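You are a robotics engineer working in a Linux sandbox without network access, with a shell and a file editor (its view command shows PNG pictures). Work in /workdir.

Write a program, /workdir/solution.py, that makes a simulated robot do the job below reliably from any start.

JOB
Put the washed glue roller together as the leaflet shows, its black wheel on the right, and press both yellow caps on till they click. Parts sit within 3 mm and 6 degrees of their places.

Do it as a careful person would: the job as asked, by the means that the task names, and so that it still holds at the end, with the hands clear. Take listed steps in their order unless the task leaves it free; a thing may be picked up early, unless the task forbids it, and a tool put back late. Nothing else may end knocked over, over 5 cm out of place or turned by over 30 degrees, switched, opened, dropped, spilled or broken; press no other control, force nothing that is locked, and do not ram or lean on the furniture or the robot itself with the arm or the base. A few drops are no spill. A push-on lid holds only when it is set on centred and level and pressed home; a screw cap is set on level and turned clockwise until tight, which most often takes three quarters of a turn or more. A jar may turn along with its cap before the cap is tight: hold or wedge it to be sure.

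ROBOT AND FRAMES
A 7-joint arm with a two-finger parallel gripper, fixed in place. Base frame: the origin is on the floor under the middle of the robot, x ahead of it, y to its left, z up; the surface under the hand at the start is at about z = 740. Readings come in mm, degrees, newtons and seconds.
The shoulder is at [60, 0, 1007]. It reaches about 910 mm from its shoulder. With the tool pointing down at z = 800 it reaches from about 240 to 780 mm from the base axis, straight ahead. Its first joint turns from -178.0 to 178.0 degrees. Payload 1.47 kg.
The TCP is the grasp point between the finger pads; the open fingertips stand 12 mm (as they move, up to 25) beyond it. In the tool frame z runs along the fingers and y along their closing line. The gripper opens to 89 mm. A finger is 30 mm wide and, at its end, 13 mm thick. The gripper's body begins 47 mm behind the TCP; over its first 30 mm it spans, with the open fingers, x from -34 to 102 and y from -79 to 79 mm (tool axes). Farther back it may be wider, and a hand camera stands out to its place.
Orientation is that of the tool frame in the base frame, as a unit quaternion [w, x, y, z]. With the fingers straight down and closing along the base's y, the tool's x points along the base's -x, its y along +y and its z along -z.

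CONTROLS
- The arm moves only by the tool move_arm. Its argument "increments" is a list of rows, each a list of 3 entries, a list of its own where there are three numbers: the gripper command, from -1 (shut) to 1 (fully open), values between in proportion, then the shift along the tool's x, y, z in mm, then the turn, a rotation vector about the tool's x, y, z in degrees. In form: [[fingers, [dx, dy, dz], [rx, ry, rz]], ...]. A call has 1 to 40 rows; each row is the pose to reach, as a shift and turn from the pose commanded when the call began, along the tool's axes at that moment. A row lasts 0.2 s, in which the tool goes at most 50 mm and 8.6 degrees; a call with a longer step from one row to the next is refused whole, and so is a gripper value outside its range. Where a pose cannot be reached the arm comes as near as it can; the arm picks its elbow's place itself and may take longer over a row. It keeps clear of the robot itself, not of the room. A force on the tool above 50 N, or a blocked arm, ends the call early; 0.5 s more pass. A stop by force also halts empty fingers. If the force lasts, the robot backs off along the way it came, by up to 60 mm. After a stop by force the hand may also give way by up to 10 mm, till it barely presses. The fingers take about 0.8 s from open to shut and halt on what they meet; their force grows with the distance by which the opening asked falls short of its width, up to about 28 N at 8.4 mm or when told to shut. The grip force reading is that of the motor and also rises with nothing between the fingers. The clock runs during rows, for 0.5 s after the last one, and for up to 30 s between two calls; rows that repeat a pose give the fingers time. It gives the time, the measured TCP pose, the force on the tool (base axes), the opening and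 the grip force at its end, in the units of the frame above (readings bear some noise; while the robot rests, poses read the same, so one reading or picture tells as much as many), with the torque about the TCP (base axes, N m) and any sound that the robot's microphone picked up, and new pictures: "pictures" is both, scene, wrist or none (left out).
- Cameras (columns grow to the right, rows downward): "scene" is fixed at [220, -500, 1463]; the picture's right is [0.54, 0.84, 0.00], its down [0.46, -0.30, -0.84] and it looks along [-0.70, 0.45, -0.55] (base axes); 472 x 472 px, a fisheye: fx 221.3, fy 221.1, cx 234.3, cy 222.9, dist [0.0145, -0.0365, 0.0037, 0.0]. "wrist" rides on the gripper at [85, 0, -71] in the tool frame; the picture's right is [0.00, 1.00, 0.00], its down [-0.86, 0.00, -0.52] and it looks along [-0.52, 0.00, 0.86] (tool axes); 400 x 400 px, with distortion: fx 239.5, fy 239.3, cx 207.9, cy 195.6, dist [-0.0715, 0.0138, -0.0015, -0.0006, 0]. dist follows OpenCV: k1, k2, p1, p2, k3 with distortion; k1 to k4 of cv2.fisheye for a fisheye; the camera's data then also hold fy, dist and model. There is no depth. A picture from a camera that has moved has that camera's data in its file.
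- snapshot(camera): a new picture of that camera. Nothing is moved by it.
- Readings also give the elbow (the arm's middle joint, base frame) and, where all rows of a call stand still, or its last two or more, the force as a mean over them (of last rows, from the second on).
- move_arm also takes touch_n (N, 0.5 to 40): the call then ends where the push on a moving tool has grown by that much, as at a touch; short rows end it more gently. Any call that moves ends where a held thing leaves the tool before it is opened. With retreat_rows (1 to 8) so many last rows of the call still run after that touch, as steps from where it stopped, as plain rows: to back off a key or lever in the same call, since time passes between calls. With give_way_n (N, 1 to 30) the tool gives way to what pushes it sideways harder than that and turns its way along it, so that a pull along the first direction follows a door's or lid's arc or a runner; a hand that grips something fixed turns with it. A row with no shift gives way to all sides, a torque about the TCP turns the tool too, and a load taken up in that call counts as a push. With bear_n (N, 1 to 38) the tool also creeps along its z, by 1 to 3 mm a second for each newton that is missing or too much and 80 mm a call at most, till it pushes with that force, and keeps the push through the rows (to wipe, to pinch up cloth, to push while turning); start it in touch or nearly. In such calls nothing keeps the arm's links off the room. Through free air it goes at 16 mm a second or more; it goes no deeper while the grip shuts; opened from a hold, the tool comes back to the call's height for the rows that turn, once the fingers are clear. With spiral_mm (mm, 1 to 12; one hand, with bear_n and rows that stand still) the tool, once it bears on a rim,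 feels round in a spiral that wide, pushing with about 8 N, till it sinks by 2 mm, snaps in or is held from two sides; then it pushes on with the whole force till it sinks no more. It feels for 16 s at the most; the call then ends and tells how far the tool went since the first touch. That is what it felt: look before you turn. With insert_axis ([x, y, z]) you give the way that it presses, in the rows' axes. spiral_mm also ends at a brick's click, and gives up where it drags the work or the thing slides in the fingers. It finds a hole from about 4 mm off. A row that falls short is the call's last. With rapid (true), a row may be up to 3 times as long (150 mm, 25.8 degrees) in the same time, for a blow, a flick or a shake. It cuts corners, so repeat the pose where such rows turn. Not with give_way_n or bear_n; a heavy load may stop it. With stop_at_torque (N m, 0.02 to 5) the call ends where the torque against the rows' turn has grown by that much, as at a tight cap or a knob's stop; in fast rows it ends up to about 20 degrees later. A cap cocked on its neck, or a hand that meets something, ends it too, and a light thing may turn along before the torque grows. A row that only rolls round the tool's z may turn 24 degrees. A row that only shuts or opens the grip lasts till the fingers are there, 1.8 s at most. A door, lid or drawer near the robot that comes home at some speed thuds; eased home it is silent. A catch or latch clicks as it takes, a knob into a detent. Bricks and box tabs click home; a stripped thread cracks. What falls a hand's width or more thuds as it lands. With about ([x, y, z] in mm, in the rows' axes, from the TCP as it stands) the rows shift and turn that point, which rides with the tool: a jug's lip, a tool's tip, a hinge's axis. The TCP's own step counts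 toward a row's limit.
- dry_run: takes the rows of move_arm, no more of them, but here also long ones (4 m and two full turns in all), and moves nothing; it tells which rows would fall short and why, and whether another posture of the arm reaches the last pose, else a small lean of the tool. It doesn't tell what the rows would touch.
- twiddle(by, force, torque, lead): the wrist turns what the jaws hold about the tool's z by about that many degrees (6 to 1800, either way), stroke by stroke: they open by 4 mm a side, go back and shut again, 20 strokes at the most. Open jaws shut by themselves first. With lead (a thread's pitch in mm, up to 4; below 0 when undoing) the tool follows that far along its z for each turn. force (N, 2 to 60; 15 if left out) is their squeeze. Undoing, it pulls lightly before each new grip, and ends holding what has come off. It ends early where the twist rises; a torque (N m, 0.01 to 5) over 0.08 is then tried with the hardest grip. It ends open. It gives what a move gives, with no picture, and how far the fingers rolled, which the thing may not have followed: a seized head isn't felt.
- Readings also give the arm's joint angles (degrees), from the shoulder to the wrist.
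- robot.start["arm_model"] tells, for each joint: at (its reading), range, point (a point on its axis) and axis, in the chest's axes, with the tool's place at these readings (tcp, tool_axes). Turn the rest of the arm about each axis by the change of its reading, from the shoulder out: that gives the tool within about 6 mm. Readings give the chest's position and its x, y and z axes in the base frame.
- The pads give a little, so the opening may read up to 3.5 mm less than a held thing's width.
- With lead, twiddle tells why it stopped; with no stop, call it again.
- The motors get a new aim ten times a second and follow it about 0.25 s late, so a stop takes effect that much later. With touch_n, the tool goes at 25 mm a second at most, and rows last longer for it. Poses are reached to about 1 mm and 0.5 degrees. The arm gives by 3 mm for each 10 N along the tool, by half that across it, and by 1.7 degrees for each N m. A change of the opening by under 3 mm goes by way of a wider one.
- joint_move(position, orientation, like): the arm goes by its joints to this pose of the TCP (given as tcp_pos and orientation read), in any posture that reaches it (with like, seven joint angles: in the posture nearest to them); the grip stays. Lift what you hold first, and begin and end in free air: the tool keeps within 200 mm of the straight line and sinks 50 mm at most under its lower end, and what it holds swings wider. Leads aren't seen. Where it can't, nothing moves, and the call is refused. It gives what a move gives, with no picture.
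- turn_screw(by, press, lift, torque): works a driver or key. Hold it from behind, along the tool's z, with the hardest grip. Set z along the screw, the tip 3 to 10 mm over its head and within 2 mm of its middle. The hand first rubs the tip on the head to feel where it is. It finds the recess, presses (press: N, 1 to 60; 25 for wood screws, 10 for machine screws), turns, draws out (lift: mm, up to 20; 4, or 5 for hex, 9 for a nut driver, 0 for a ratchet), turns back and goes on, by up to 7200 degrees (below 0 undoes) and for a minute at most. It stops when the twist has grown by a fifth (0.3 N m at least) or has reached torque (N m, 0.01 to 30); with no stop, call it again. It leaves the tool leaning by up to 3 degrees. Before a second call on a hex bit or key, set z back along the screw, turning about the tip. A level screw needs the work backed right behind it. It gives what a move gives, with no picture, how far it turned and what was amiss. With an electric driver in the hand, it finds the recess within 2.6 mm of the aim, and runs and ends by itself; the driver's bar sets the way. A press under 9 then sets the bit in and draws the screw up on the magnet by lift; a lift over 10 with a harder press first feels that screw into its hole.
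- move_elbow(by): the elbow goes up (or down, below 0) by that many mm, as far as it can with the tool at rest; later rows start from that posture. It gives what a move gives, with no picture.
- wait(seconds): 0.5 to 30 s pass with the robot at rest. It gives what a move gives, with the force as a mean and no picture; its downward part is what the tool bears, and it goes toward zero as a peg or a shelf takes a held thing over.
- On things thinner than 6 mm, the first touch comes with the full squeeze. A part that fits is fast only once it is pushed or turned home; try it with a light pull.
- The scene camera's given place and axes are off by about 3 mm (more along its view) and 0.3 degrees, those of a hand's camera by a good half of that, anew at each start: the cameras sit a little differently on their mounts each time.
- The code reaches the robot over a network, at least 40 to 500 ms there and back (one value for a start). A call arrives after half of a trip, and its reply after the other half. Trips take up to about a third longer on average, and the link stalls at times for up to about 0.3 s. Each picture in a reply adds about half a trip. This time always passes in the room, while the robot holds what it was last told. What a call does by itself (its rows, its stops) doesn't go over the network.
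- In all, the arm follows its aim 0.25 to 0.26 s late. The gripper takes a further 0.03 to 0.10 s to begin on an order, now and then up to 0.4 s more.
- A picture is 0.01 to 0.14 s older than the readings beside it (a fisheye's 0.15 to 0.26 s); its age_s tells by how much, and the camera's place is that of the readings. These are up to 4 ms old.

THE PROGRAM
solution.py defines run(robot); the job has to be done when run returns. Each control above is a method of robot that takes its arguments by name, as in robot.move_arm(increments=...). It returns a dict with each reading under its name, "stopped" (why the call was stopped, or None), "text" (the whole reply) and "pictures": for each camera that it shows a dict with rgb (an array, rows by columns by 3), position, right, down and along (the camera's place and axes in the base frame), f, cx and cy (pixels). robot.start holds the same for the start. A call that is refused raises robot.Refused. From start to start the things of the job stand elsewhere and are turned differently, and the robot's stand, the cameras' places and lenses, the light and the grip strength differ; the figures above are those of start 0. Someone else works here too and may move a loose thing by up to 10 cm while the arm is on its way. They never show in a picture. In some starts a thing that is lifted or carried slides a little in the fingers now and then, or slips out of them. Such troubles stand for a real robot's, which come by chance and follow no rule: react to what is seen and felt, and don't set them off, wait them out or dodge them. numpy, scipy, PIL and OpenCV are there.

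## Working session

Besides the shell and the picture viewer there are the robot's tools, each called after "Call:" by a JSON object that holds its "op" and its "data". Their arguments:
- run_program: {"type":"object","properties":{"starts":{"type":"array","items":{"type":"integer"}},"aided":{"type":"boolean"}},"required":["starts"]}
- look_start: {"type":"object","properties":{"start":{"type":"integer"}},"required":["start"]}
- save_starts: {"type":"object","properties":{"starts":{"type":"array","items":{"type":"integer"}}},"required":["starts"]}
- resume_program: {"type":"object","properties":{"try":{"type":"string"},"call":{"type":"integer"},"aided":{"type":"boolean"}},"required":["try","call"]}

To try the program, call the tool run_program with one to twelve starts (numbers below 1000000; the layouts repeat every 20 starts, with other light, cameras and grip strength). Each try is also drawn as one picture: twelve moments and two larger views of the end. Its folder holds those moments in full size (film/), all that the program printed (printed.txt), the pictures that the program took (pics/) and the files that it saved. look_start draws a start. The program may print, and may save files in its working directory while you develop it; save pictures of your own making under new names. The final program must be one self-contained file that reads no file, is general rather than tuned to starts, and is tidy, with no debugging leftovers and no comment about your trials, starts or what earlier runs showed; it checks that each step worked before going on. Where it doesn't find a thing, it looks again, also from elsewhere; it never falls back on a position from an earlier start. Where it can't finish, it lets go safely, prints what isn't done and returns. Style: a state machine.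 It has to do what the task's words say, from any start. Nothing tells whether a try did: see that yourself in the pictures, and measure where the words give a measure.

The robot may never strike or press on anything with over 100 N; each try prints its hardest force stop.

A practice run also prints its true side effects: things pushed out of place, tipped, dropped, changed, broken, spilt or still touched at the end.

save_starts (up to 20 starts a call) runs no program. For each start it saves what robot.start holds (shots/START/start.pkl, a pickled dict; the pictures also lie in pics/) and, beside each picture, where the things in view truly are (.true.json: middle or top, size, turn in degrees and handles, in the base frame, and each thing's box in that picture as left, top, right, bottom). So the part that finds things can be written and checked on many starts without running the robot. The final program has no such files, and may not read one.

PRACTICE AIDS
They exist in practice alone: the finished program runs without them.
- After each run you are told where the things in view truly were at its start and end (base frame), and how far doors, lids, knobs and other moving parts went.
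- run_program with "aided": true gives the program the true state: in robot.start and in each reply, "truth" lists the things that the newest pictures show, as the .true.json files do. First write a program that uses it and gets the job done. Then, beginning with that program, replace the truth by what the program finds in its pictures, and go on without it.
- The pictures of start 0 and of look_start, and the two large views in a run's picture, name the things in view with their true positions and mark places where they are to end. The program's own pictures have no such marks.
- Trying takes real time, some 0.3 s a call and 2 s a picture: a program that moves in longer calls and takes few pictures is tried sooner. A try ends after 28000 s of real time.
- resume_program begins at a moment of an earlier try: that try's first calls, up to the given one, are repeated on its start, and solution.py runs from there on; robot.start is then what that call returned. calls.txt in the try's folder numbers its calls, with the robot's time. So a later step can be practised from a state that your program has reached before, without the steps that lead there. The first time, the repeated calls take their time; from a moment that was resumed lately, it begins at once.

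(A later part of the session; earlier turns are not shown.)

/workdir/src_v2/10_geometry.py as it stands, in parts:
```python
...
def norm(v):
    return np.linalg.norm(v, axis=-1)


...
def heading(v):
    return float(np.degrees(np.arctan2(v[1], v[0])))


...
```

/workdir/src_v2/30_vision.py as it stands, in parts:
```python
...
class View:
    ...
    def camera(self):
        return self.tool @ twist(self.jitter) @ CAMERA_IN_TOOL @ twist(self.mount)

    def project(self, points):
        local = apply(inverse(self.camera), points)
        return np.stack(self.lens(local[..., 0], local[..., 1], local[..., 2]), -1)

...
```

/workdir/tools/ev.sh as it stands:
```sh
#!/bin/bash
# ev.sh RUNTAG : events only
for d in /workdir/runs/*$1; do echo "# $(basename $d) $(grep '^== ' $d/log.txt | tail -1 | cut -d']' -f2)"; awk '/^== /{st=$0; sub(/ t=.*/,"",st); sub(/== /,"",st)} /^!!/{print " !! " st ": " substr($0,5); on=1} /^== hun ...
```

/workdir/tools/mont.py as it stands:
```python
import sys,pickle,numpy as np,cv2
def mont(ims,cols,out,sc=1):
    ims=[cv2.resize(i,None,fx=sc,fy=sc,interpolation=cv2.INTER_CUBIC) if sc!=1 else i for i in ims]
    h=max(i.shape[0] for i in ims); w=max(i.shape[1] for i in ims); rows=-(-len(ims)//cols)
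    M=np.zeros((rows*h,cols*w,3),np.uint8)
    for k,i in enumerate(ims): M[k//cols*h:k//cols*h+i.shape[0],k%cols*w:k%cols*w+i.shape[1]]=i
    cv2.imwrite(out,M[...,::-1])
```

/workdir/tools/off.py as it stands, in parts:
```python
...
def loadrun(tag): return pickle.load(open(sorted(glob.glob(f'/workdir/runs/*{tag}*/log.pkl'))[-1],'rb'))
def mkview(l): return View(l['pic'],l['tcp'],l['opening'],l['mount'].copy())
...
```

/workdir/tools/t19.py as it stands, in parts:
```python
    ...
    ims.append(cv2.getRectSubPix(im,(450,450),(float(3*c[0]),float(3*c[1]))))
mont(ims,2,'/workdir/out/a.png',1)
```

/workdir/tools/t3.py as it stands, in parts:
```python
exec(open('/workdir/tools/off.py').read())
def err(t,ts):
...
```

Call:
{"op": "run_program", "data": {"starts": [22,23,28,32], "aided": true}}

```text
start 22: the program ran to its end; ended at 2502 s after 1188 calls; force stops 0; side effects: none; picture: runs/020_start22/film.png
truly, at the start (base frame, mm): roller frame middle [355.0, 400.0, 793.0], turned 29.0 degrees; glue trough middle [175.0, 481.0, 754.0], turned -72.0 degrees; glue wiper middle [622.0, 286.0, 774.0], turned -53.0 degrees; brass roller middle [525.0, 173.0, 778.0], turned -45.0 degrees; rubber roller middle [575.0, 236.0, 774.0], turned -45.0 degrees; feed shelf middle [339.0, 627.0, 745.0], turned -38.0 degrees; bearing cap middle [267.0, 564.0, 750.0], turned 97.0 degrees; bearing cap middle [230.0, 686.0, 750.0], turned -158.0 degrees
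truly, at the end (base frame, mm): roller frame middle [356.0, 401.0, 793.0], turned 28.0 degrees; glue trough middle [350.0, 414.0, 766.0], turned -152.0 degrees; glue wiper middle [338.0, 436.0, 814.0], turned 28.0 degrees; brass roller middle [357.0, 418.0, 796.0], turned 28.0 degrees; rubber roller middle [350.0, 414.0, 828.0], turned 28.0 degrees; feed shelf middle [339.0, 627.0, 745.0], turned -38.0 degrees; bearing cap middle [118.0, 565.0, 750.0], turned 29.0 degrees; bearing cap middle [413.0, 447.0, 849.0], turned -151.0 degrees
trough: it slipped out of the fingers
wiper: it slipped out of the fingers
wiper: it is not where it was
wiper: it slipped out of the fingers
wiper: it slipped out of the fingers
wiper: it slipped out of the fingers
brass roller: it slipped out of the fingers
rubber roller: it slipped out of the fingers
right cap: it slipped out of the fingers
left cap: it slipped out of the fingers
left cap: it is not where it was
left cap: it slipped out of the fingers
left cap: it did not go in
left cap: it did not go in
left cap: the hand met something on its way
left cap: the hand met something on its way
left cap: the hand met something on its way
left cap: the hand met something on its way
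left cap: the hand met something on its way
Not done: left cap, shelf

start 23: the program ran to its end; ended at 550 s after 273 calls; force stops 0; side effects: none; picture: runs/020_start23/film.png
truly, at the start (base frame, mm): roller frame middle [357.0, 379.0, 793.0], turned 147.0 degrees; glue trough middle [234.0, 505.0, 754.0], turned -137.0 degrees; glue wiper middle [593.0, 324.0, 774.0], turned -45.0 degrees; brass roller middle [490.0, 208.0, 778.0], turned -45.0 degrees; rubber roller middle [540.0, 271.0, 774.0], turned -45.0 degrees; feed shelf middle [484.0, 478.0, 745.0], turned -39.0 degrees; bearing cap middle [201.0, 598.0, 750.0], turned 2.0 degrees; bearing cap middle [353.0, 550.0, 750.0], turned 27.0 degrees; letter w block middle [702.0, -18.0, 757.0], turned -43.0 degrees; letter o block middle [747.0, 28.0, 757.0], turned -45.0 degrees; letter e block middle [742.0, -57.0, 757.0], turned -42.0 degrees; metal spacer middle [793.0, 73.0, 755.0], turned -45.0 degrees; letter a block middle [787.0, -12.0, 757.0], turned -45.0 degrees
truly, at the end (base frame, mm): roller frame middle [357.0, 379.0, 793.0], turned 147.0 degrees; glue trough middle [350.0, 368.0, 766.0], turned 147.0 degrees; glue wiper middle [571.0, 292.0, 749.0], turned -44.0 degrees; brass roller middle [490.0, 208.0, 778.0], turned -45.0 degrees; rubber roller middle [540.0, 271.0, 774.0], turned -45.0 degrees; feed shelf middle [484.0, 478.0, 745.0], turned -39.0 degrees; bearing cap middle [201.0, 598.0, 750.0], turned 2.0 degrees; bearing cap middle [353.0, 550.0, 750.0], turned 27.0 degrees; letter o block middle [747.0, 28.0, 757.0], turned -45.0 degrees; letter w block middle [702.0, -18.0, 757.0], turned -43.0 degrees; metal spacer middle [793.0, 73.0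, 755.0], turned -45.0 degrees
trough: it slipped out of the fingers
wiper: it slipped out of the fingers
wiper: the fingers did not close on it
wiper: the fingers did not close on it
wiper: the fingers did not close on it
wiper: the fingers did not close on it
wiper: the fingers did not close on it
wiper: the fingers did not close on it
wiper: the fingers did not close on it
wiper: the fingers did not close on it
wiper: the fingers did not close on it
Not done: wiper, brass roller, rubber roller, right cap, left cap, shelf

start 28: the program ran to its end; ended at 4379 s after 1904 calls; force stops 0; side effects: gr cap0 is still touched; picture: runs/020_start28/film.png
truly, at the start (base frame, mm): roller frame middle [278.0, 406.0, 793.0], turned -37.0 degrees; glue trough middle [33.0, 598.0, 754.0], turned 174.0 degrees; glue wiper middle [516.0, 314.0, 774.0], turned -58.0 degrees; brass roller middle [419.0, 208.0, 778.0], turned -45.0 degrees; rubber roller middle [469.0, 271.0, 774.0], turned -45.0 degrees; feed shelf middle [176.0, 533.0, 745.0], turned 34.0 degrees; bearing cap middle [127.0, 711.0, 750.0], turned -9.0 degrees; bearing cap middle [324.0, 629.0, 750.0], turned 56.0 degrees; letter w block middle [631.0, -18.0, 757.0], turned -43.0 degrees
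truly, at the end (base frame, mm): roller frame middle [278.0, 406.0, 793.0], turned -37.0 degrees; glue trough middle [285.0, 417.0, 766.0], turned -37.0 degrees; glue wiper middle [301.0, 436.0, 814.0], turned -37.0 degrees; brass roller middle [294.0, 411.0, 796.0], turned -37.0 degrees; rubber roller middle [286.0, 417.0, 828.0], turned -37.0 degrees; feed shelf middle [176.0, 533.0, 745.0], turned 34.0 degrees; bearing cap middle [551.0, 80.0, 863.0], turned 149.0 degrees; bearing cap middle [343.0, 373.0, 849.0], turned -37.0 degrees; letter w block middle [631.0, -18.0, 757.0], turned -43.0 degrees; letter o block middle [677.0, 28.0, 757.0], turned -45.0 degrees; metal spacer middle [722.0, 73.0, 755.0], turned -45.0 degrees; letter e block middle [671.0, -57.0, 757.0], turned -42.0 degrees; letter a block middle [716.0, -12.0, 757.0], turned -45.0 degrees; letter f block middle [762.0, 33.0, 757.0], turned -44.0 degrees; letter e block middle [711.0, -97.0, 757.0], turned -49.0 degrees; letter e block middle [756.0, -52.0, 757.0], turned -43.0 degrees
trough: it slipped out of the fingers
wiper: it slipped out of the fingers
brass roller: it slipped out of the fingers
rubber roller: it slipped out of the fingers
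right cap: it slipped out of the fingers
right cap: it is not where it was
right cap: the hand met something on its way
right cap: the hand met something on its way
left cap: it slipped out of the fingers
left cap: the hand met something on its way
left cap: the hand met something on its way
left cap: the hand met something on its way
left cap: the hand met something on its way
left cap: the hand met something on its way
left cap: the hand met something on its way
left cap: the hand met something on its way
left cap: the hand met something on its way
left cap: the hand met something on its way
left cap: there is no room to put it down
left cap: there is no room to put it down
left cap: there is no room to put it down
Not done: left cap, shelf

start 32: the program ran to its end; ended at 1405 s after 628 calls; force stops 0; side effects: gr rubber was dropped, not set down; gr pan was dropped, not set down; picture: runs/020_start32/film.png
truly, at the start (base frame, mm): roller frame middle [437.0, 76.0, 793.0], turned -34.0 degrees; glue trough middle [332.0, 374.0, 754.0], turned -48.0 degrees; glue wiper middle [498.0, -140.0, 774.0], turned -90.0 degrees; brass roller middle [344.0, -149.0, 778.0], turned -90.0 degrees; rubber roller middle [424.0, -140.0, 774.0], turned -90.0 degrees; feed shelf middle [480.0, 369.0, 745.0], turned 75.0 degrees; bearing cap middle [688.0, 289.0, 750.0], turned 104.0 degrees; bearing cap middle [502.0, 241.0, 750.0], turned 176.0 degrees; roller leaflet middle [679.0, -39.0, 873.0], turned -85.0 degrees
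truly, at the end (base frame, mm): roller frame middle [437.0, 76.0, 793.0], turned -34.0 degrees; glue trough middle [443.0, 88.0, 766.0], turned 146.0 degrees; glue wiper middle [459.0, 108.0, 814.0], turned 146.0 degrees; brass roller middle [451.0, 83.0, 796.0], turned -34.0 degrees; rubber roller middle [445.0, 87.0, 828.0], turned -34.0 degrees; feed shelf middle [480.0, 369.0, 745.0], turned 75.0 degrees; bearing cap middle [442.0, 241.0, 750.0], turned -124.0 degrees; bearing cap middle [499.0, 248.0, 750.0], turned 180.0 degrees; roller leaflet middle [679.0, -39.0, 873.0], turned -85.0 degrees
trough: the frame is not to be seen
trough: it slipped out of the fingers
wiper: it slipped out of the fingers
wiper: it slipped out of the fingers
brass roller: it slipped out of the fingers
rubber roller: it slipped out of the fingers
rubber roller: it did not go in
right cap: it slipped out of the fingers
right cap: the hand has no room to grip it
right cap: the hand has no room to grip it
right cap: the hand has no room to grip it
right cap: the hand has no room to grip it
right cap: the hand has no room to grip it
right cap: the hand has no room to grip it
right cap: the hand has no room to grip it
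right cap: the hand has no room to grip it
right cap: the hand has no room to grip it
Not done: right cap, left cap, shelf
```

```bash
cd /workdir; tools/ev.sh 020_start22; tools/ev.sh 020_start23 | head -24
```

```text
# 020_start22  t=2499.4 cpu=958
 DROP at row 9/15 [287. 444. 912.]
 search grey -> [231.2 431.6 753.5] up=[0. -0. -1.] sup=0.61 cr=0.50 cl=0.23 38s
 inspect #17 [231.9 419.8 754.6] up=[0. -0.21 0.98] sup=0.47 cr=0.28 cl=0.24 TRUE ([231, 424, 762], 18)
 search grey -> [234.6 428.9 753.4] up=[0. 0. -1.] sup=0.62 cr=0.55 cl=0.26 53s
 inspect #22 [226.7 423.4 753.3] up=[-0. 0. 1.] sup=0.46 cr=0.30 cl=0.24 TRUE ([231, 424, 762], 18)
 search_askew grey -> [230.7 424.3 762.3] up=[0. 0.32 0.95] sup=0.92 cr=0.67 cl=0.51 114s
 inspect #24 [230.6 424.3 762.2] up=[0. 0.32 0.95] sup=0.89 cr=0.67 cl=0.49 TRUE ([231, 424, 762], 18)
 plan w=56+20 lean=26/18 drop=0 cost=5.8 staging=False at=[245. 466. 786.] goalup=[-0. -0. 1.]
 DROP at row 3/15 [598. 308. 927.]
 search blue -> [625.1 360.3 741.6] up=[0. 1. -0.] sup=0.76 cr=0.73 cl=0.40 11s
 inspect #45 [624.3 361.4 746.4] up=[0.02 0.98 -0.19] sup=0.85 cr=0.82 cl=0.52 TRUE ([625, 362, 747], 101)
 plan w=32+20 lean=30/41 drop=0 cost=20.0 staging=True at=[630. 367. 772.] goalup=[0. 1. 0.]
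 inspect #51 [802.7 198.7 741.6] up=[-0. 1. -0.] sup=1.00 cr=0.97 cl=0.60 TRUE ([803, 198, 741], 90)
 plan w=32+20 lean=30/30 drop=0 cost=17.7 staging=True at=[806. 205. 769.] goalup=[0. 1. 0.]
 inspect #57 [813.7 164.4 741.7] up=[-0. 1. 0.] sup=0.96 cr=0.92 cl=0.55 TRUE ([812, 164, 741], 90)
 plan w=32+20 lean=30/30 drop=0 cost=17.0 staging=True at=[820. 161. 769.] goalup=[0. 1. 0.]
 !! pick [wiper]: ('it is not where it was')
 inspect #61 [814.9 162.7 741.7] up=[-0. 1. 0.] sup=0.05 cr=0.00 cl=0.02 TRUE ([786, 218, 741], 90)
 search blue -> [786.2 217.3 741.6] up=[0. 1. -0.] sup=0.97 cr=0.94 cl=0.60 12s
 inspect #63 [785.9 218.3 741.8] up=[-0. 1. -0.] sup=0.96 cr=0.93 cl=0.54 TRUE ([786, 218, 741], 90)
 plan w=32+20 lean=30/30 drop=0 cost=17.3 staging=True at=[793. 215. 769.] goalup=[0. 1. 0.]
 inspect #69 [816.2 163.9 741.6] up=[-0. 1. 0.] sup=0.95 cr=0.92 cl=0.54 TRUE ([815, 164, 741], 90)
 plan w=32+20 lean=30/30 drop=0 cost=20.0 staging=True at=[823. 160. 769.] goalup=[0. 1. 0.]
 inspect #75 [799.2 185.3 741.6] up=[0. 1. 0.] sup=0.99 cr=0.96 cl=0.59 TRUE ([798, 185, 741], 90)
 plan w=32+20 lean=30/30 drop=0 cost=20.0 staging=True at=[803. 192. 769.] goalup=[0. 1. 0.]
 !! pick [wiper]: ('it slipped out of the fingers')
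 inspect #79 [801.6 193.1 763.1] up=[-0.1 -0.1 0.99] sup=0.17 cr=0.09 cl=0.10 TRUE ([798, 184, 741], 90)
 search blue -> [797.8 184.7 741.6] up=[-0. 1. 0.] sup=0.99 cr=0.96 cl=0.60 9s
 inspect #81 [799.1 183.5 741.8] up=[-0. 1. -0.] sup=1.00 cr=0.97 cl=0.57 TRUE ([798, 184, 741], 90)
 plan w=32+20 lean=30/30 drop=0 cost=21.4 staging=True at=[803. 190. 769.] goalup=[0. 1. 0.]
 inspect #87 [813.4 166.3 741.6] up=[-0. 1. 0.] sup=0.97 cr=0.94 cl=0.55 TRUE ([813, 166, 741], 90)
 plan w=32+20 lean=30/30 drop=0 cost=21.1 staging=True at=[820. 162. 769.] goalup=[0. 1. 0.]
 inspect #93 [800.7 193.5 741.5] up=[0. 1. 0.] sup=1.00 cr=0.96 cl=0.60 TRUE ([801, 193, 741], 90)
 plan w=32+20 lean=30/30 drop=0 cost=24.2 staging=True at=[804. 200. 769.] goalup=[0. 1. 0.]
 inspect #99 [804.8 200.1 741.6] up=[-0. 1. -0.] sup=0.99 cr=0.96 cl=0.58 TRUE ([804, 199, 741], 90)
 plan w=32+20 lean=24/24 drop=0 cost=23.2 staging=True at=[810. 209. 769.] goalup=[0. 1. 0.]
 inspect #105 [815.1 164.1 741.6] up=[-0. 1. 0.] sup=0.98 cr=0.95 cl=0.56 TRUE ([815, 164, 741], 90)
 plan w=32+20 lean=30/30 drop=0 cost=24.0 staging=True at=[822. 160. 769.] goalup=[0. 1. 0.]
 inspect #111 [799.5 185.9 741.6] up=[0. 1. 0.] sup=0.99 cr=0.96 cl=0.60 TRUE ([799, 185, 741], 90)
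 plan w=32+20 lean=45/45 drop=0 cost=26.3 staging=True at=[800. 187. 768.] goalup=[0. 1. 0.]
 inspect #117 [805.7 197.5 741.7] up=[-0. 1. -0.] sup=1.00 cr=0.97 cl=0.58 TRUE ([805, 198, 741], 90)
 plan w=32+20 lean=30/30 drop=0 cost=28.5 staging=True at=[809. 204. 769.] goalup=[0. 1. 0.]
 inspect #123 [807.9 198.9 741.6] up=[-0. 1. -0.] sup=0.98 cr=0.95 cl=0.59 TRUE ([807, 199, 741], 90)
 plan w=32+20 lean=30/30 drop=0 cost=30.1 staging=True at=[812. 206. 769.] goalup=[0. 1. 0.]
 !! set_down [wiper]: ('it slipped out of the fingers')
 inspect #128 [819.8 175.5 766.5] up=[-0. 0. 1.] sup=0.09 cr=0.04 cl=0.05 TRUE ([801, 164, 741], 90)
 search blue -> [801.3 164.6 741.6] up=[0. 1. -0.] sup=0.99 cr=0.96 cl=0.57 11s
 inspect #130 [801.8 164.7 741.8] up=[0. 1. -0.] sup=0.97 cr=0.94 cl=0.54 TRUE ([801, 164, 741], 90)
 plan w=32+20 lean=60/30 drop=0 cost=15.3 staging=False at=[787. 179. 766.] goalup=[0. 0. 1.]
 !! insert [wiper]: ('it slipped out of the fingers')
 inspect #138 [345.7 429.7 751.4] up=[0.09 -0.14 0.99] sup=0.49 cr=0.15 cl=0.24 TRUE ([339, 435, 814], 2)
 search blue -> [314.6 412.1 776.8] up=[0. -0. 1.] sup=0.50 cr=0.33 cl=0.22 77s
 inspect #140 [312.8 416.6 776.8] up=[0. -0. 1.] sup=0.52 cr=0.33 cl=0.21 TRUE ([339, 435, 814], 2)
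 search blue -> [323.6 418.1 776.9] up=[0. -0. 1.] sup=0.56 cr=0.44 cl=0.28 75s
 inspect #145 [324.7 421.6 771.1] up=[0.17 0.09 0.98] sup=0.58 cr=0.32 cl=0.31 TRUE ([339, 435, 814], 2)
 search_askew blue -> [338.8 435. 813.7] up=[0.01 0.03 1.] sup=0.93 cr=0.87 cl=0.54 132s
 inspect #147 [338.1 434.2 813.7] up=[0.01 0.03 1.] sup=0.91 cr=0.83 cl=0.54 TRUE ([339, 435, 814], 2)
 DROP at row 4/13 [515. 243. 911.]
 search brass -> [507.8 237.3 768.1] up=[-0. 0. 1.] sup=0.76 cr=0.50 cl=0.35 63s
 inspect #158 [508. 237.1 767.9] up=[-0. -0. 1.] sup=0.73 cr=0.48 cl=0.31 TRUE ([512, 229, 768], 27)
 plan w=39.8+9 lean=0/10 drop=21 cost=4.9 staging=False at=[527. 207. 784.] goalup=[0. 0.2 1.]
 DROP at row 6/13 [505. 337. 903.]
 search black -> [518. 425.7 752.] up=[-0. -0. 1.] sup=0.72 cr=0.50 cl=0.35 22s
 inspect #175 [517.1 426.1 751.8] up=[-0. 0. 1.] sup=0.66 cr=0.48 cl=0.37 TRUE ([518, 426, 752], 27)
 search black -> [517.7 425.9 752.] up=[-0. -0. 1.] sup=0.67 cr=0.48 cl=0.35 24s
 inspect #180 [518.3 425.9 752.] up=[0. 0. 1.] sup=0.68 cr=0.49 cl=0.37 TRUE ([518, 426, 752], 27)
 search_askew black -> [517.9 425.7 751.2] up=[0. -0.02 1.] sup=0.67 cr=0.49 cl=0.36 18s
 inspect #182 [517.4 426. 751.1] up=[0. 0. 1.] sup=0.68 cr=0.49 cl=0.38 TRUE ([518, 426, 752], 27)
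 plan w=23.8+20 lean=0/0 drop=0 cost=1.2 staging=False at=[493. 401. 769.] goalup=[0. 0. 1.]
 DROP at row 0/13 [229. 686. 846.]
 DROP at row 3/19 [271. 550. 908.]
 search yellow -> [244.5 637.2 749.5] up=[-1. 0. -0.] sup=0.87 cr=0.79 cl=0.50 3s
 inspect #217 [244.3 637.5 749.2] up=[1. -0. 0.] sup=0.76 cr=0.72 cl=0.44 TRUE ([244, 637, 750], 90)
 plan w=20+20 lean=0/0 drop=0 cost=19.0 staging=True at=[244. 638. 770.] goalup=[1. 0. 0.]
 inspect #223 [112.6 571.9 749.6] up=[-1. -0. 0.] sup=0.79 cr=0.69 cl=0.44 TRUE ([113, 572, 750], 90)
 plan w=20+20 lean=0/0 drop=0 cost=19.0 staging=True at=[113. 572. 771.] goalup=[-1. 0. 0.]
 inspect #229 [112.1 573.2 749.5] up=[-1. 0. -0.] sup=0.80 cr=0.74 cl=0.45 TRUE ([113, 573, 750], 90)
 plan w=28+20 lean=0/0 drop=0 cost=17.0 staging=True at=[112. 573. 770.] goalup=[-1. 0. 0.]
 inspect #235 [115.3 571.3 749.5] up=[-1. 0. -0.] sup=0.82 cr=0.73 cl=0.44 TRUE ([116, 572, 750], 90)
 plan w=20+20 lean=0/0 drop=0 cost=19.0 staging=True at=[115. 571. 770.] goalup=[-1. 0. 0.]
 inspect #241 [113.4 572.4 749.6] up=[-1. -0. -0.] sup=0.83 cr=0.76 cl=0.47 TRUE ([114, 572, 750], 90)
 plan w=28+20 lean=0/0 drop=0 cost=21.0 staging=True at=[113. 572. 770.] goalup=[-1. 0. 0.]
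 inspect #247 [112.1 569.9 749.5] up=[-1. 0. -0.] sup=0.84 cr=0.75 cl=0.46 TRUE ([112, 570, 750], 90)
 plan w=20+20 lean=18/18 drop=0 cost=21.8 staging=True at=[109. 570. 777.] goalup=[-1. 0. 0.]
 inspect #253 [115.8 573. 749.6] up=[-1. 0. -0.] sup=0.80 cr=0.73 cl=0.45 TRUE ([116, 573, 750], 90)
 plan w=20+20 lean=18/18 drop=0 cost=21.8 staging=True at=[119. 573. 777.] goalup=[-1. 0. 0.]
 inspect #259 [110.9 572.9 749.4] up=[-1. 0. -0.] sup=0.76 cr=0.71 cl=0.44 TRUE ([112, 572, 750], 90)
 plan w=20+20 lean=24/24 drop=0 cost=22.2 staging=True at=[106. 573. 774.] goalup=[-1. 0. 0.]
 inspect #265 [116.1 573.6 747.4] up=[-1. 0.01 -0.04] sup=0.81 cr=0.70 cl=0.45 TRUE ([116, 574, 750], 90)
 plan w=28+20 lean=24/21 drop=0 cost=22.3 staging=True at=[116. 569. 772.] goalup=[-1. 0. 0.]
 inspect #271 [173.4 618.3 749.5] up=[-1. 0. -0.] sup=0.78 cr=0.68 cl=0.46 TRUE ([173, 618, 750], 90)
 plan w=28+20 lean=0/0 drop=0 cost=17.0 staging=True at=[173. 618. 770.] goalup=[-1. 0. 0.]
 inspect #277 [114.6 573.1 749.6] up=[-1. 0. -0.] sup=0.70 cr=0.63 cl=0.40 TRUE ([115, 573, 750], 90)
 plan w=20+20 lean=24/24 drop=0 cost=22.2 staging=True at=[119. 573. 775.] goalup=[-1. 0. 0.]
 !! pick [left cap]: ('it is not where it was')
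 inspect #281 [115.1 573.3 749.5] up=[-1. 0. -0.] sup=0.74 cr=0.68 cl=0.44 TRUE ([115, 573, 750], 90)
 plan w=20+20 lean=0/0 drop=0 cost=23.0 staging=True at=[115. 573. 770.] goalup=[-1. 0. 0.]
 inspect #287 [112.8 572.6 749.5] up=[-1. 0. -0.] sup=0.79 cr=0.72 cl=0.46 TRUE ([113, 573, 750], 90)
 plan w=20+20 lean=0/0 drop=0 cost=23.0 staging=True at=[113. 573. 770.] goalup=[-1. 0. 0.]
 inspect #293 [114.2 571.2 749.6] up=[-1. 0. -0.] sup=0.78 cr=0.70 cl=0.43 TRUE ([115, 571, 750], 90)
 plan w=28+20 lean=0/0 drop=0 cost=25.0 staging=True at=[114. 571. 770.] goalup=[-1. 0. 0.]
 !! set_down [left cap]: ('it slipped out of the fingers')
 inspect #298 [115.4 571.1 749.8] up=[-0. 0. 1.] sup=0.00 cr=0.00 cl=0.02 TRUE ([97, 636, 750], 90)
 search yellow -> [96.6 636.7 749.4] up=[-1. 0. -0.] sup=0.90 cr=0.83 cl=0.51 3s
 inspect #300 [96.5 636.2 749.3] up=[0. 0. 1.] sup=0.82 cr=0.74 cl=0.49 TRUE ([97, 636, 750], 90)
 plan w=20+20 lean=0/0 drop=0 cost=0.0 staging=False at=[97. 636. 770.] goalup=[0. 0. 1.]
 !! insert [left cap]: ('it did not go in')
 !! insert [left cap]: ('it did not go in')
 !! insert [left cap]: ('the hand met something on its way')
 !! insert [left cap]: ('the hand met something on its way')
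 !! insert [left cap]: ('the hand met something on its way')
 !! insert [left cap]: ('the hand met something on its way')
 !! insert [left cap]: ('the hand met something on its way')
# 020_start23  t=548.4 cpu=131
 DROP at row 3/15 [247. 493. 913.]
 search grey -> [242.5 502.7 754.3] up=[0. -0. 1.] sup=0.99 cr=0.92 cl=0.56 7s
 inspect #17 [242.2 503.2 754.6] up=[0. -0. 1.] sup=0.99 cr=0.93 cl=0.58 TRUE ([243, 503, 754], 0)
 plan w=56+20 lean=18/18 drop=0 cost=2.4 staging=False at=[253. 514. 776.] goalup=[-0. -0. 1.]
 DROP at row 3/11 [554. 336. 926.]
 search blue -> [570.8 292.2 749.6] up=[0. 1. -0.] sup=0.94 cr=0.90 cl=0.62 15s
 inspect #36 [571.4 291.9 749.6] up=[0. 1. -0.] sup=0.95 cr=0.92 cl=0.61 TRUE ([571, 292, 749], 90)
 plan w=32+20 lean=18/12 drop=0 cost=1.1 staging=True at=[574. 286. 791.] goalup=[0. 1. 0.]
 !! pick [wiper]: ('the fingers did not close on it')
 inspect #40 [571.3 291.5 749.6] up=[0. 1. -0.] sup=0.96 cr=0.93 cl=0.61 TRUE ([571, 292, 749], 90)
 plan w=32+20 lean=18/12 drop=0 cost=1.1 staging=True at=[565. 294. 791.] goalup=[0. 1. 0.]
 !! pick [wiper]: ('the fingers did not close on it')
 inspect #44 [570.6 291.4 749.7] up=[0. 1. -0.] sup=0.96 cr=0.93 cl=0.62 TRUE ([571, 292, 749], 90)
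 plan w=32+20 lean=18/12 drop=0 cost=5.1 staging=True at=[573. 285. 791.] goalup=[0. 1. 0.]
 !! pick [wiper]: ('the fingers did not close on it')
 inspect #48 [570.5 291.9 749.9] up=[0. 1. -0.] sup=0.93 cr=0.90 cl=0.57 TRUE ([571, 292, 749], 90)
 plan w=32+20 lean=18/12 drop=0 cost=5.1 staging=True at=[564. 294. 791.] goalup=[0. 1. 0.]
 !! pick [wiper]: ('the fingers did not close on it')
 inspect #52 [571.1 292.7 750.1] up=[0. 1. -0.] sup=0.92 cr=0.89 cl=0.61 TRUE ([571, 292, 749], 90)
 plan w=32+20 lean=18/12 drop=0 cost=9.1 staging=True at=[573. 287. 791.] goalup=[0. 1. 0.]
 !! pick [wiper]: ('the fingers did not close on it')
 inspect #56 [570.5 292.5 750.1] up=[-0. 1. -0.] sup=0.92 cr=0.89 cl=0.59 TRUE ([571, 292, 749], 90)
 plan w=32+20 lean=18/12 drop=0 cost=9.1 staging=True at=[564. 295. 791.] goalup=[0. 1. 0.]
```

```bash
cd /workdir; tools/ev.sh 020_start28 | awk '/plan w.*staging=True/{n++; if(n>6&&n%12) {skip=1; next}} skip&&/inspect/{skip=0; next} {print}' | cut -c1-130 | head -60; tools/ev.sh 020_start32 | cut -c1-130 | head -42
```

```text
# 020_start28  t=4379.0 cpu=842
 DROP at row 3/13 [66. 586. 913.]
 search grey -> [35.7 597.2 754.1] up=[-0. -0. 1.] sup=0.97 cr=0.86 cl=0.53 6s
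 inspect #17 [35.5 597.6 754.1] up=[-0. -0. 1.] sup=0.99 cr=0.83 cl=0.52 TRUE ([36, 598, 754], 0)
 plan w=56+20 lean=12/12 drop=0 cost=1.3 staging=False at=[37. 597. 778.] goalup=[-0. 0. 1.]
 search blue -> [516.1 313.6 774.4] up=[-0. -0. 1.] sup=0.96 cr=0.51 cl=0.57 87s
 inspect #31 [516.6 313.9 774.2] up=[-0. -0. 1.] sup=0.96 cr=0.54 cl=0.57 TRUE ([516, 314, 774], 0)
 plan w=32+20 lean=0/0 drop=0 cost=0.0 staging=False at=[517. 314. 799.] goalup=[0. -0. 1.]
 DROP at row 6/11 [397. 398. 925.]
 inspect #36 [372.2 412.3 766.5] up=[-0. -0. 1.] sup=0.26 cr=0.04 cl=0.07 TRUE ([406, 405, 770], 3)
 search blue -> [405.7 403.1 766.5] up=[-0. -0. 1.] sup=0.78 cr=0.73 cl=0.42 15s
 inspect #38 [406.5 404.9 770.2] up=[-0.06 0. 1.] sup=0.91 cr=0.85 cl=0.53 TRUE ([406, 405, 770], 3)
 plan w=32+20 lean=12/12 drop=0 cost=1.3 staging=False at=[407. 408. 800.] goalup=[0. -0. 1.]
 DROP at row 6/10 [362. 340. 912.]
 search brass -> [367. 341.1 760.1] up=[0. -0. 1.] sup=0.84 cr=0.50 cl=0.37 50s
 inspect #56 [366.1 341. 760.] up=[0. 0. 1.] sup=0.74 cr=0.56 cl=0.31 TRUE ([362, 334, 760], 11)
 plan w=39.8+14 lean=30/42 drop=24 cost=20.5 staging=False at=[345. 310. 782.] goalup=[-0. 0.5 0.9]
 DROP at row 0/10 [495. 244. 870.]
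 search black -> [469.8 270.4 773.9] up=[0. -0. 1.] sup=0.86 cr=0.75 cl=0.44 10s
 inspect #72 [469.5 271.3 773.9] up=[0. 0. 1.] sup=0.84 cr=0.71 cl=0.43 TRUE ([470, 271, 774], 44)
 plan w=23.8+20 lean=0/0 drop=0 cost=0.9 staging=False at=[444. 297. 791.] goalup=[0. -0. 1.]
 DROP at row 6/18 [318. 504. 906.]
 search yellow -> [316.6 513.9 749.7] up=[0. 0. 1.] sup=0.94 cr=0.88 cl=0.58 3s
 inspect #91 [316.6 513.9 749.3] up=[-1. 0. -0.] sup=0.83 cr=0.70 cl=0.50 TRUE ([316, 514, 750], 0)
 plan w=20+20 lean=0/0 drop=0 cost=19.1 staging=True at=[317. 514. 770.] goalup=[-1. 0. 0.]
 !! pick [right cap]: ('it is not where it was')
 inspect #95 [310.4 498. 759.9] up=[-1. 0.06 -0.] sup=0.15 cr=0.01 cl=0.05 TRUE ([381, 480, 750], 0)
 search yellow -> [380.2 480.1 749.5] up=[-1. -0. -0.] sup=0.92 cr=0.75 cl=0.57 4s
 inspect #97 [380.6 479.4 749.1] up=[0. -0. 1.] sup=0.90 cr=0.76 cl=0.56 TRUE ([381, 480, 750], 0)
 plan w=28+20 lean=24/24 drop=0 cost=8.4 staging=False at=[378. 478. 777.] goalup=[-0. 0. 1.]
 !! pick [right cap]: ('the hand met something on its way')
 inspect #101 [380.1 479.4 749.1] up=[0. -0. 1.] sup=0.89 cr=0.78 cl=0.54 TRUE ([381, 480, 750], 0)
 plan w=28+20 lean=24/24 drop=0 cost=12.6 staging=False at=[377. 478. 777.] goalup=[-0. 0. 1.]
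 !! pick [right cap]: ('the hand met something on its way')
 inspect #105 [380.6 479.7 749.1] up=[0. -0. 1.] sup=0.91 cr=0.79 cl=0.55 TRUE ([381, 480, 750], 0)
 plan w=28+20 lean=24/24 drop=0 cost=16.4 staging=False at=[378. 479. 777.] goalup=[-0. 0. 1.]
 DROP at row 6/12 [192. 585. 908.]
 search yellow -> [237.9 649.2 749.6] up=[-1. -0. -0.] sup=0.89 cr=0.80 cl=0.58 3s
 inspect #122 [237.4 649.7 749.6] up=[1. -0. 0.01] sup=0.83 cr=0.81 cl=0.54 TRUE ([237, 649, 750], 90)
 plan w=20+20 lean=0/0 drop=0 cost=19.0 staging=True at=[237. 650. 771.] goalup=[1. 0. 0.]
 inspect #128 [59.8 511.2 749.4] up=[-1. -0. -0.] sup=0.84 cr=0.75 cl=0.49 TRUE ([60, 511, 750], 90)
 plan w=20+20 lean=0/0 drop=0 cost=19.0 staging=True at=[60. 511. 770.] goalup=[-1. 0. 0.]
 inspect #134 [60.8 512.5 749.5] up=[-1. -0. -0.] sup=0.79 cr=0.72 cl=0.46 TRUE ([61, 512, 750], 90)
 plan w=28+20 lean=0/0 drop=0 cost=17.0 staging=True at=[61. 513. 770.] goalup=[-1. 0. 0.]
 inspect #140 [61.6 510.7 749.6] up=[-1. 0. -0.] sup=0.79 cr=0.75 cl=0.47 TRUE ([61, 511, 750], 90)
 plan w=20+20 lean=0/0 drop=0 cost=19.0 staging=True at=[62. 511. 771.] goalup=[-1. 0. 0.]
 inspect #146 [58.4 514.7 749.6] up=[-1. 0. -0.] sup=0.81 cr=0.72 cl=0.47 TRUE ([58, 515, 750], 90)
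 plan w=28+20 lean=24/24 drop=0 cost=20.2 staging=True at=[58. 519. 774.] goalup=[-1. 0. 0.]
 inspect #152 [61.5 511.1 749.5] up=[-1. 0. -0.] sup=0.80 cr=0.71 cl=0.48 TRUE ([61, 511, 750], 90)
 plan w=20+20 lean=6/6 drop=0 cost=23.2 staging=True at=[62. 513. 772.] goalup=[-1. 0. 0.]
 inspect #188 [57.5 513.5 749.5] up=[-1. 0. -0.] sup=0.80 cr=0.71 cl=0.47 TRUE ([58, 513, 750], 90)
 plan w=20+20 lean=0/0 drop=0 cost=23.6 staging=True at=[553. 78. 768.] goalup=[-1. 0. 0.]
 inspect #260 [553.2 82.1 749.5] up=[-1. 0. -0.] sup=0.92 cr=0.81 cl=0.61 TRUE ([553, 82, 750], 90)
 plan w=20+20 lean=18/18 drop=0 cost=29.9 staging=True at=[551. 75. 777.] goalup=[-1. 0. 0.]
 inspect #332 [552.2 77.3 749.6] up=[-1. 0. 0.] sup=0.84 cr=0.78 cl=0.57 TRUE ([552, 78, 750], 90)
 plan w=28+20 lean=0/0 drop=0 cost=33.6 staging=True at=[553. 81. 767.] goalup=[-1. 0. 0.]
 inspect #404 [551.1 80.6 749.5] up=[-1. 0. 0.] sup=0.89 cr=0.76 cl=0.61 TRUE ([551, 81, 750], 90)
 !! set_down [left cap]: ('the hand met something on its way')
 !! set_down [left cap]: ('the hand met something on its way')
 !! set_down [left cap]: ('the hand met something on its way')
# 020_start32  t=1402.7 cpu=677
 !! survey [trough]: ('the frame is not to be seen')
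 search red -> [444.8 89.1 740.2] up=[-0. -0. 1.] sup=0.90 cr=0.87 cl=0.51 6s
 search white -> [581.5 -46.9 740.1] up=[-0. -0.5 0.87] sup=0.79 cr=0.57 cl=0.59 2s
 search oak -> [422. -137.5 740.] up=[0. -0. 1.] sup=0.85 cr=0.71 cl=0.50 4s
 search yellow -> [687. 287.7 749.9] up=[-0. 0. 1.] sup=0.87 cr=0.80 cl=0.54 1s
 search yellow -> [500.1 240. 749.8] up=[-0. -0. 1.] sup=0.87 cr=0.70 cl=0.53 1s
 search beech -> [478.9 368.8 744.8] up=[-0. 0. 1.] sup=0.97 cr=0.94 cl=0.65 2s
 search grey -> [331.5 373.3 754.] up=[0. 0. 1.] sup=0.88 cr=0.80 cl=0.47 2s
 inspect #17 [332.4 373.8 754.1] up=[-0. 0. 1.] sup=0.98 cr=0.82 cl=0.52 TRUE ([332, 374, 754], 0)
 plan w=56+20 lean=12/12 drop=0 cost=1.3 staging=False at=[334. 372. 778.] goalup=[0. 0. 1.]
 DROP at row 6/27 [369. 327. 913.]
 inspect #22 [367.4 309.6 754.] up=[0. 0. -1.] sup=0.11 cr=0.08 cl=0.07 TRUE ([365, 342, 754], 0)
 search grey -> [364.4 341.9 754.1] up=[0. -0. 1.] sup=0.99 cr=0.85 cl=0.55 8s
 inspect #24 [364.4 341.3 754.2] up=[-0. 0. 1.] sup=0.99 cr=0.86 cl=0.55 TRUE ([365, 342, 754], 0)
 plan w=56+20 lean=12/12 drop=0 cost=1.3 staging=False at=[365. 340. 778.] goalup=[0. 0. 1.]
 DROP at row 5/12 [500. -41. 925.]
 search blue -> [536. -39.4 749.5] up=[0. 1. -0.] sup=0.70 cr=0.68 cl=0.39 87s
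 inspect #44 [536.1 -39.5 748.3] up=[0.09 0.99 -0.14] sup=0.88 cr=0.85 cl=0.54 TRUE ([536, -39, 747], 99)
 plan w=32+9 lean=37/45 drop=0 cost=16.8 staging=True at=[541. -38. 774.] goalup=[0. 1. 0.]
 inspect #50 [552.3 -309.9 741.6] up=[0. 1. 0.] sup=0.95 cr=0.92 cl=0.65 TRUE ([552, -309, 741], 90)
 plan w=32+20 lean=6/6 drop=0 cost=0.2 staging=True at=[552. -299. 766.] goalup=[0. 1. 0.]
 inspect #56 [528.6 -323. 741.8] up=[0. 1. -0.] sup=1.00 cr=0.97 cl=0.65 TRUE ([528, -323, 741], 90)
 plan w=32+20 lean=6/6 drop=0 cost=0.2 staging=True at=[519. -318. 767.] goalup=[0. 1. 0.]
 inspect #62 [531.2 -321.1 741.6] up=[0. 1. -0.] sup=0.89 cr=0.86 cl=0.59 TRUE ([531, -321, 741], 90)
 plan w=32+20 lean=12/12 drop=0 cost=0.8 staging=True at=[529. -320. 767.] goalup=[0. 1. 0.]
 inspect #68 [530.5 -325.3 741.6] up=[-0. 1. -0.] sup=0.98 cr=0.94 cl=0.66 TRUE ([530, -326, 741], 90)
 plan w=32+20 lean=12/12 drop=0 cost=4.8 staging=True at=[528. -324. 767.] goalup=[0. 1. 0.]
 inspect #74 [530.8 -320.8 741.7] up=[0. 1. 0.] sup=0.93 cr=0.90 cl=0.61 TRUE ([531, -320, 741], 90)
 plan w=32+20 lean=12/12 drop=0 cost=4.8 staging=True at=[519. -314. 768.] goalup=[0. 1. 0.]
 inspect #80 [529.6 -324.3 741.6] up=[0. 1. -0.] sup=0.98 cr=0.94 cl=0.65 TRUE ([530, -324, 741], 90)
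 plan w=32+20 lean=6/6 drop=0 cost=8.2 staging=True at=[520. -319. 766.] goalup=[0. 1. 0.]
 inspect #86 [530.6 -320.8 741.7] up=[-0. 1. 0.] sup=0.97 cr=0.94 cl=0.64 TRUE ([530, -321, 741], 90)
 plan w=32+20 lean=18/18 drop=0 cost=10.6 staging=True at=[527. -319. 768.] goalup=[0. 1. 0.]
 inspect #92 [530.5 -322.5 741.8] up=[0. 1. 0.] sup=0.96 cr=0.93 cl=0.62 TRUE ([530, -323, 741], 90)
 plan w=32+20 lean=12/12 drop=0 cost=12.8 staging=True at=[519. -316. 768.] goalup=[0. 1. 0.]
 inspect #98 [527.3 -319.9 741.8] up=[0. 1. -0.] sup=0.97 cr=0.94 cl=0.64 TRUE ([527, -319, 741], 90)
 plan w=32+20 lean=53/37 drop=0 cost=23.8 staging=False at=[512. -311. 767.] goalup=[0. 0. 1.]
 !! insert [wiper]: ('it slipped out of the fingers')
 inspect #107 [447.9 114.6 767.6] up=[0.28 -0.32 0.91] sup=0.42 cr=0.05 cl=0.12 TRUE ([458, 107, 814], 2)
 search blue -> [427.7 103.2 776.8] up=[-0. -0. 1.] sup=0.42 cr=0.29 cl=0.21 61s
 inspect #109 [441.8 107.7 787.1] up=[0.2 -0.09 0.98] sup=0.53 cr=0.35 cl=0.30 TRUE ([458, 107, 814], 2)
```

```bash
cd /workdir; cat > tools/t20.py <<'E'
exec(open('/workdir/tools/off.py').read())
ims=[]
for tag,ids in (('020_start22',[216,217,218,219,220,299,300,301,302,303]),('020_start28',[90,91,92,96,97,121,122,123,124,125])):
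    L=loadrun(tag)
    for i in ids:
        l=L[i]; v=mkview(l); p=[p for c,p,j in l['fits'] if c=='yellow'][-1]
        c=v.project(p[:3,3]); s=int(60*240/norm(p[:3,3]-v.camera[:3,3]))
        im=cv2.resize(cv2.getRectSubPix(l['pic']['rgb'],(s,s),tuple(map(float,c))),(220,220),interpolation=cv2.INTER_CUBIC)
        t=min([t for t in l['truth'] if t['name']=='bearing cap'],key=lambda t:norm(p[:3,3]-t['centre']))
        cv2.putText(im,f"{i} t{t['tilt']} y{t['yaw']:.0f}/{heading(p[:3,1]):.0f}",(3,14),0,.45,(0,0,255)); ims.append(im)
mont(ims,5,'/workdir/out/a.png',1)
E
python3 tools/t20.py
```

```text
(no output)
```

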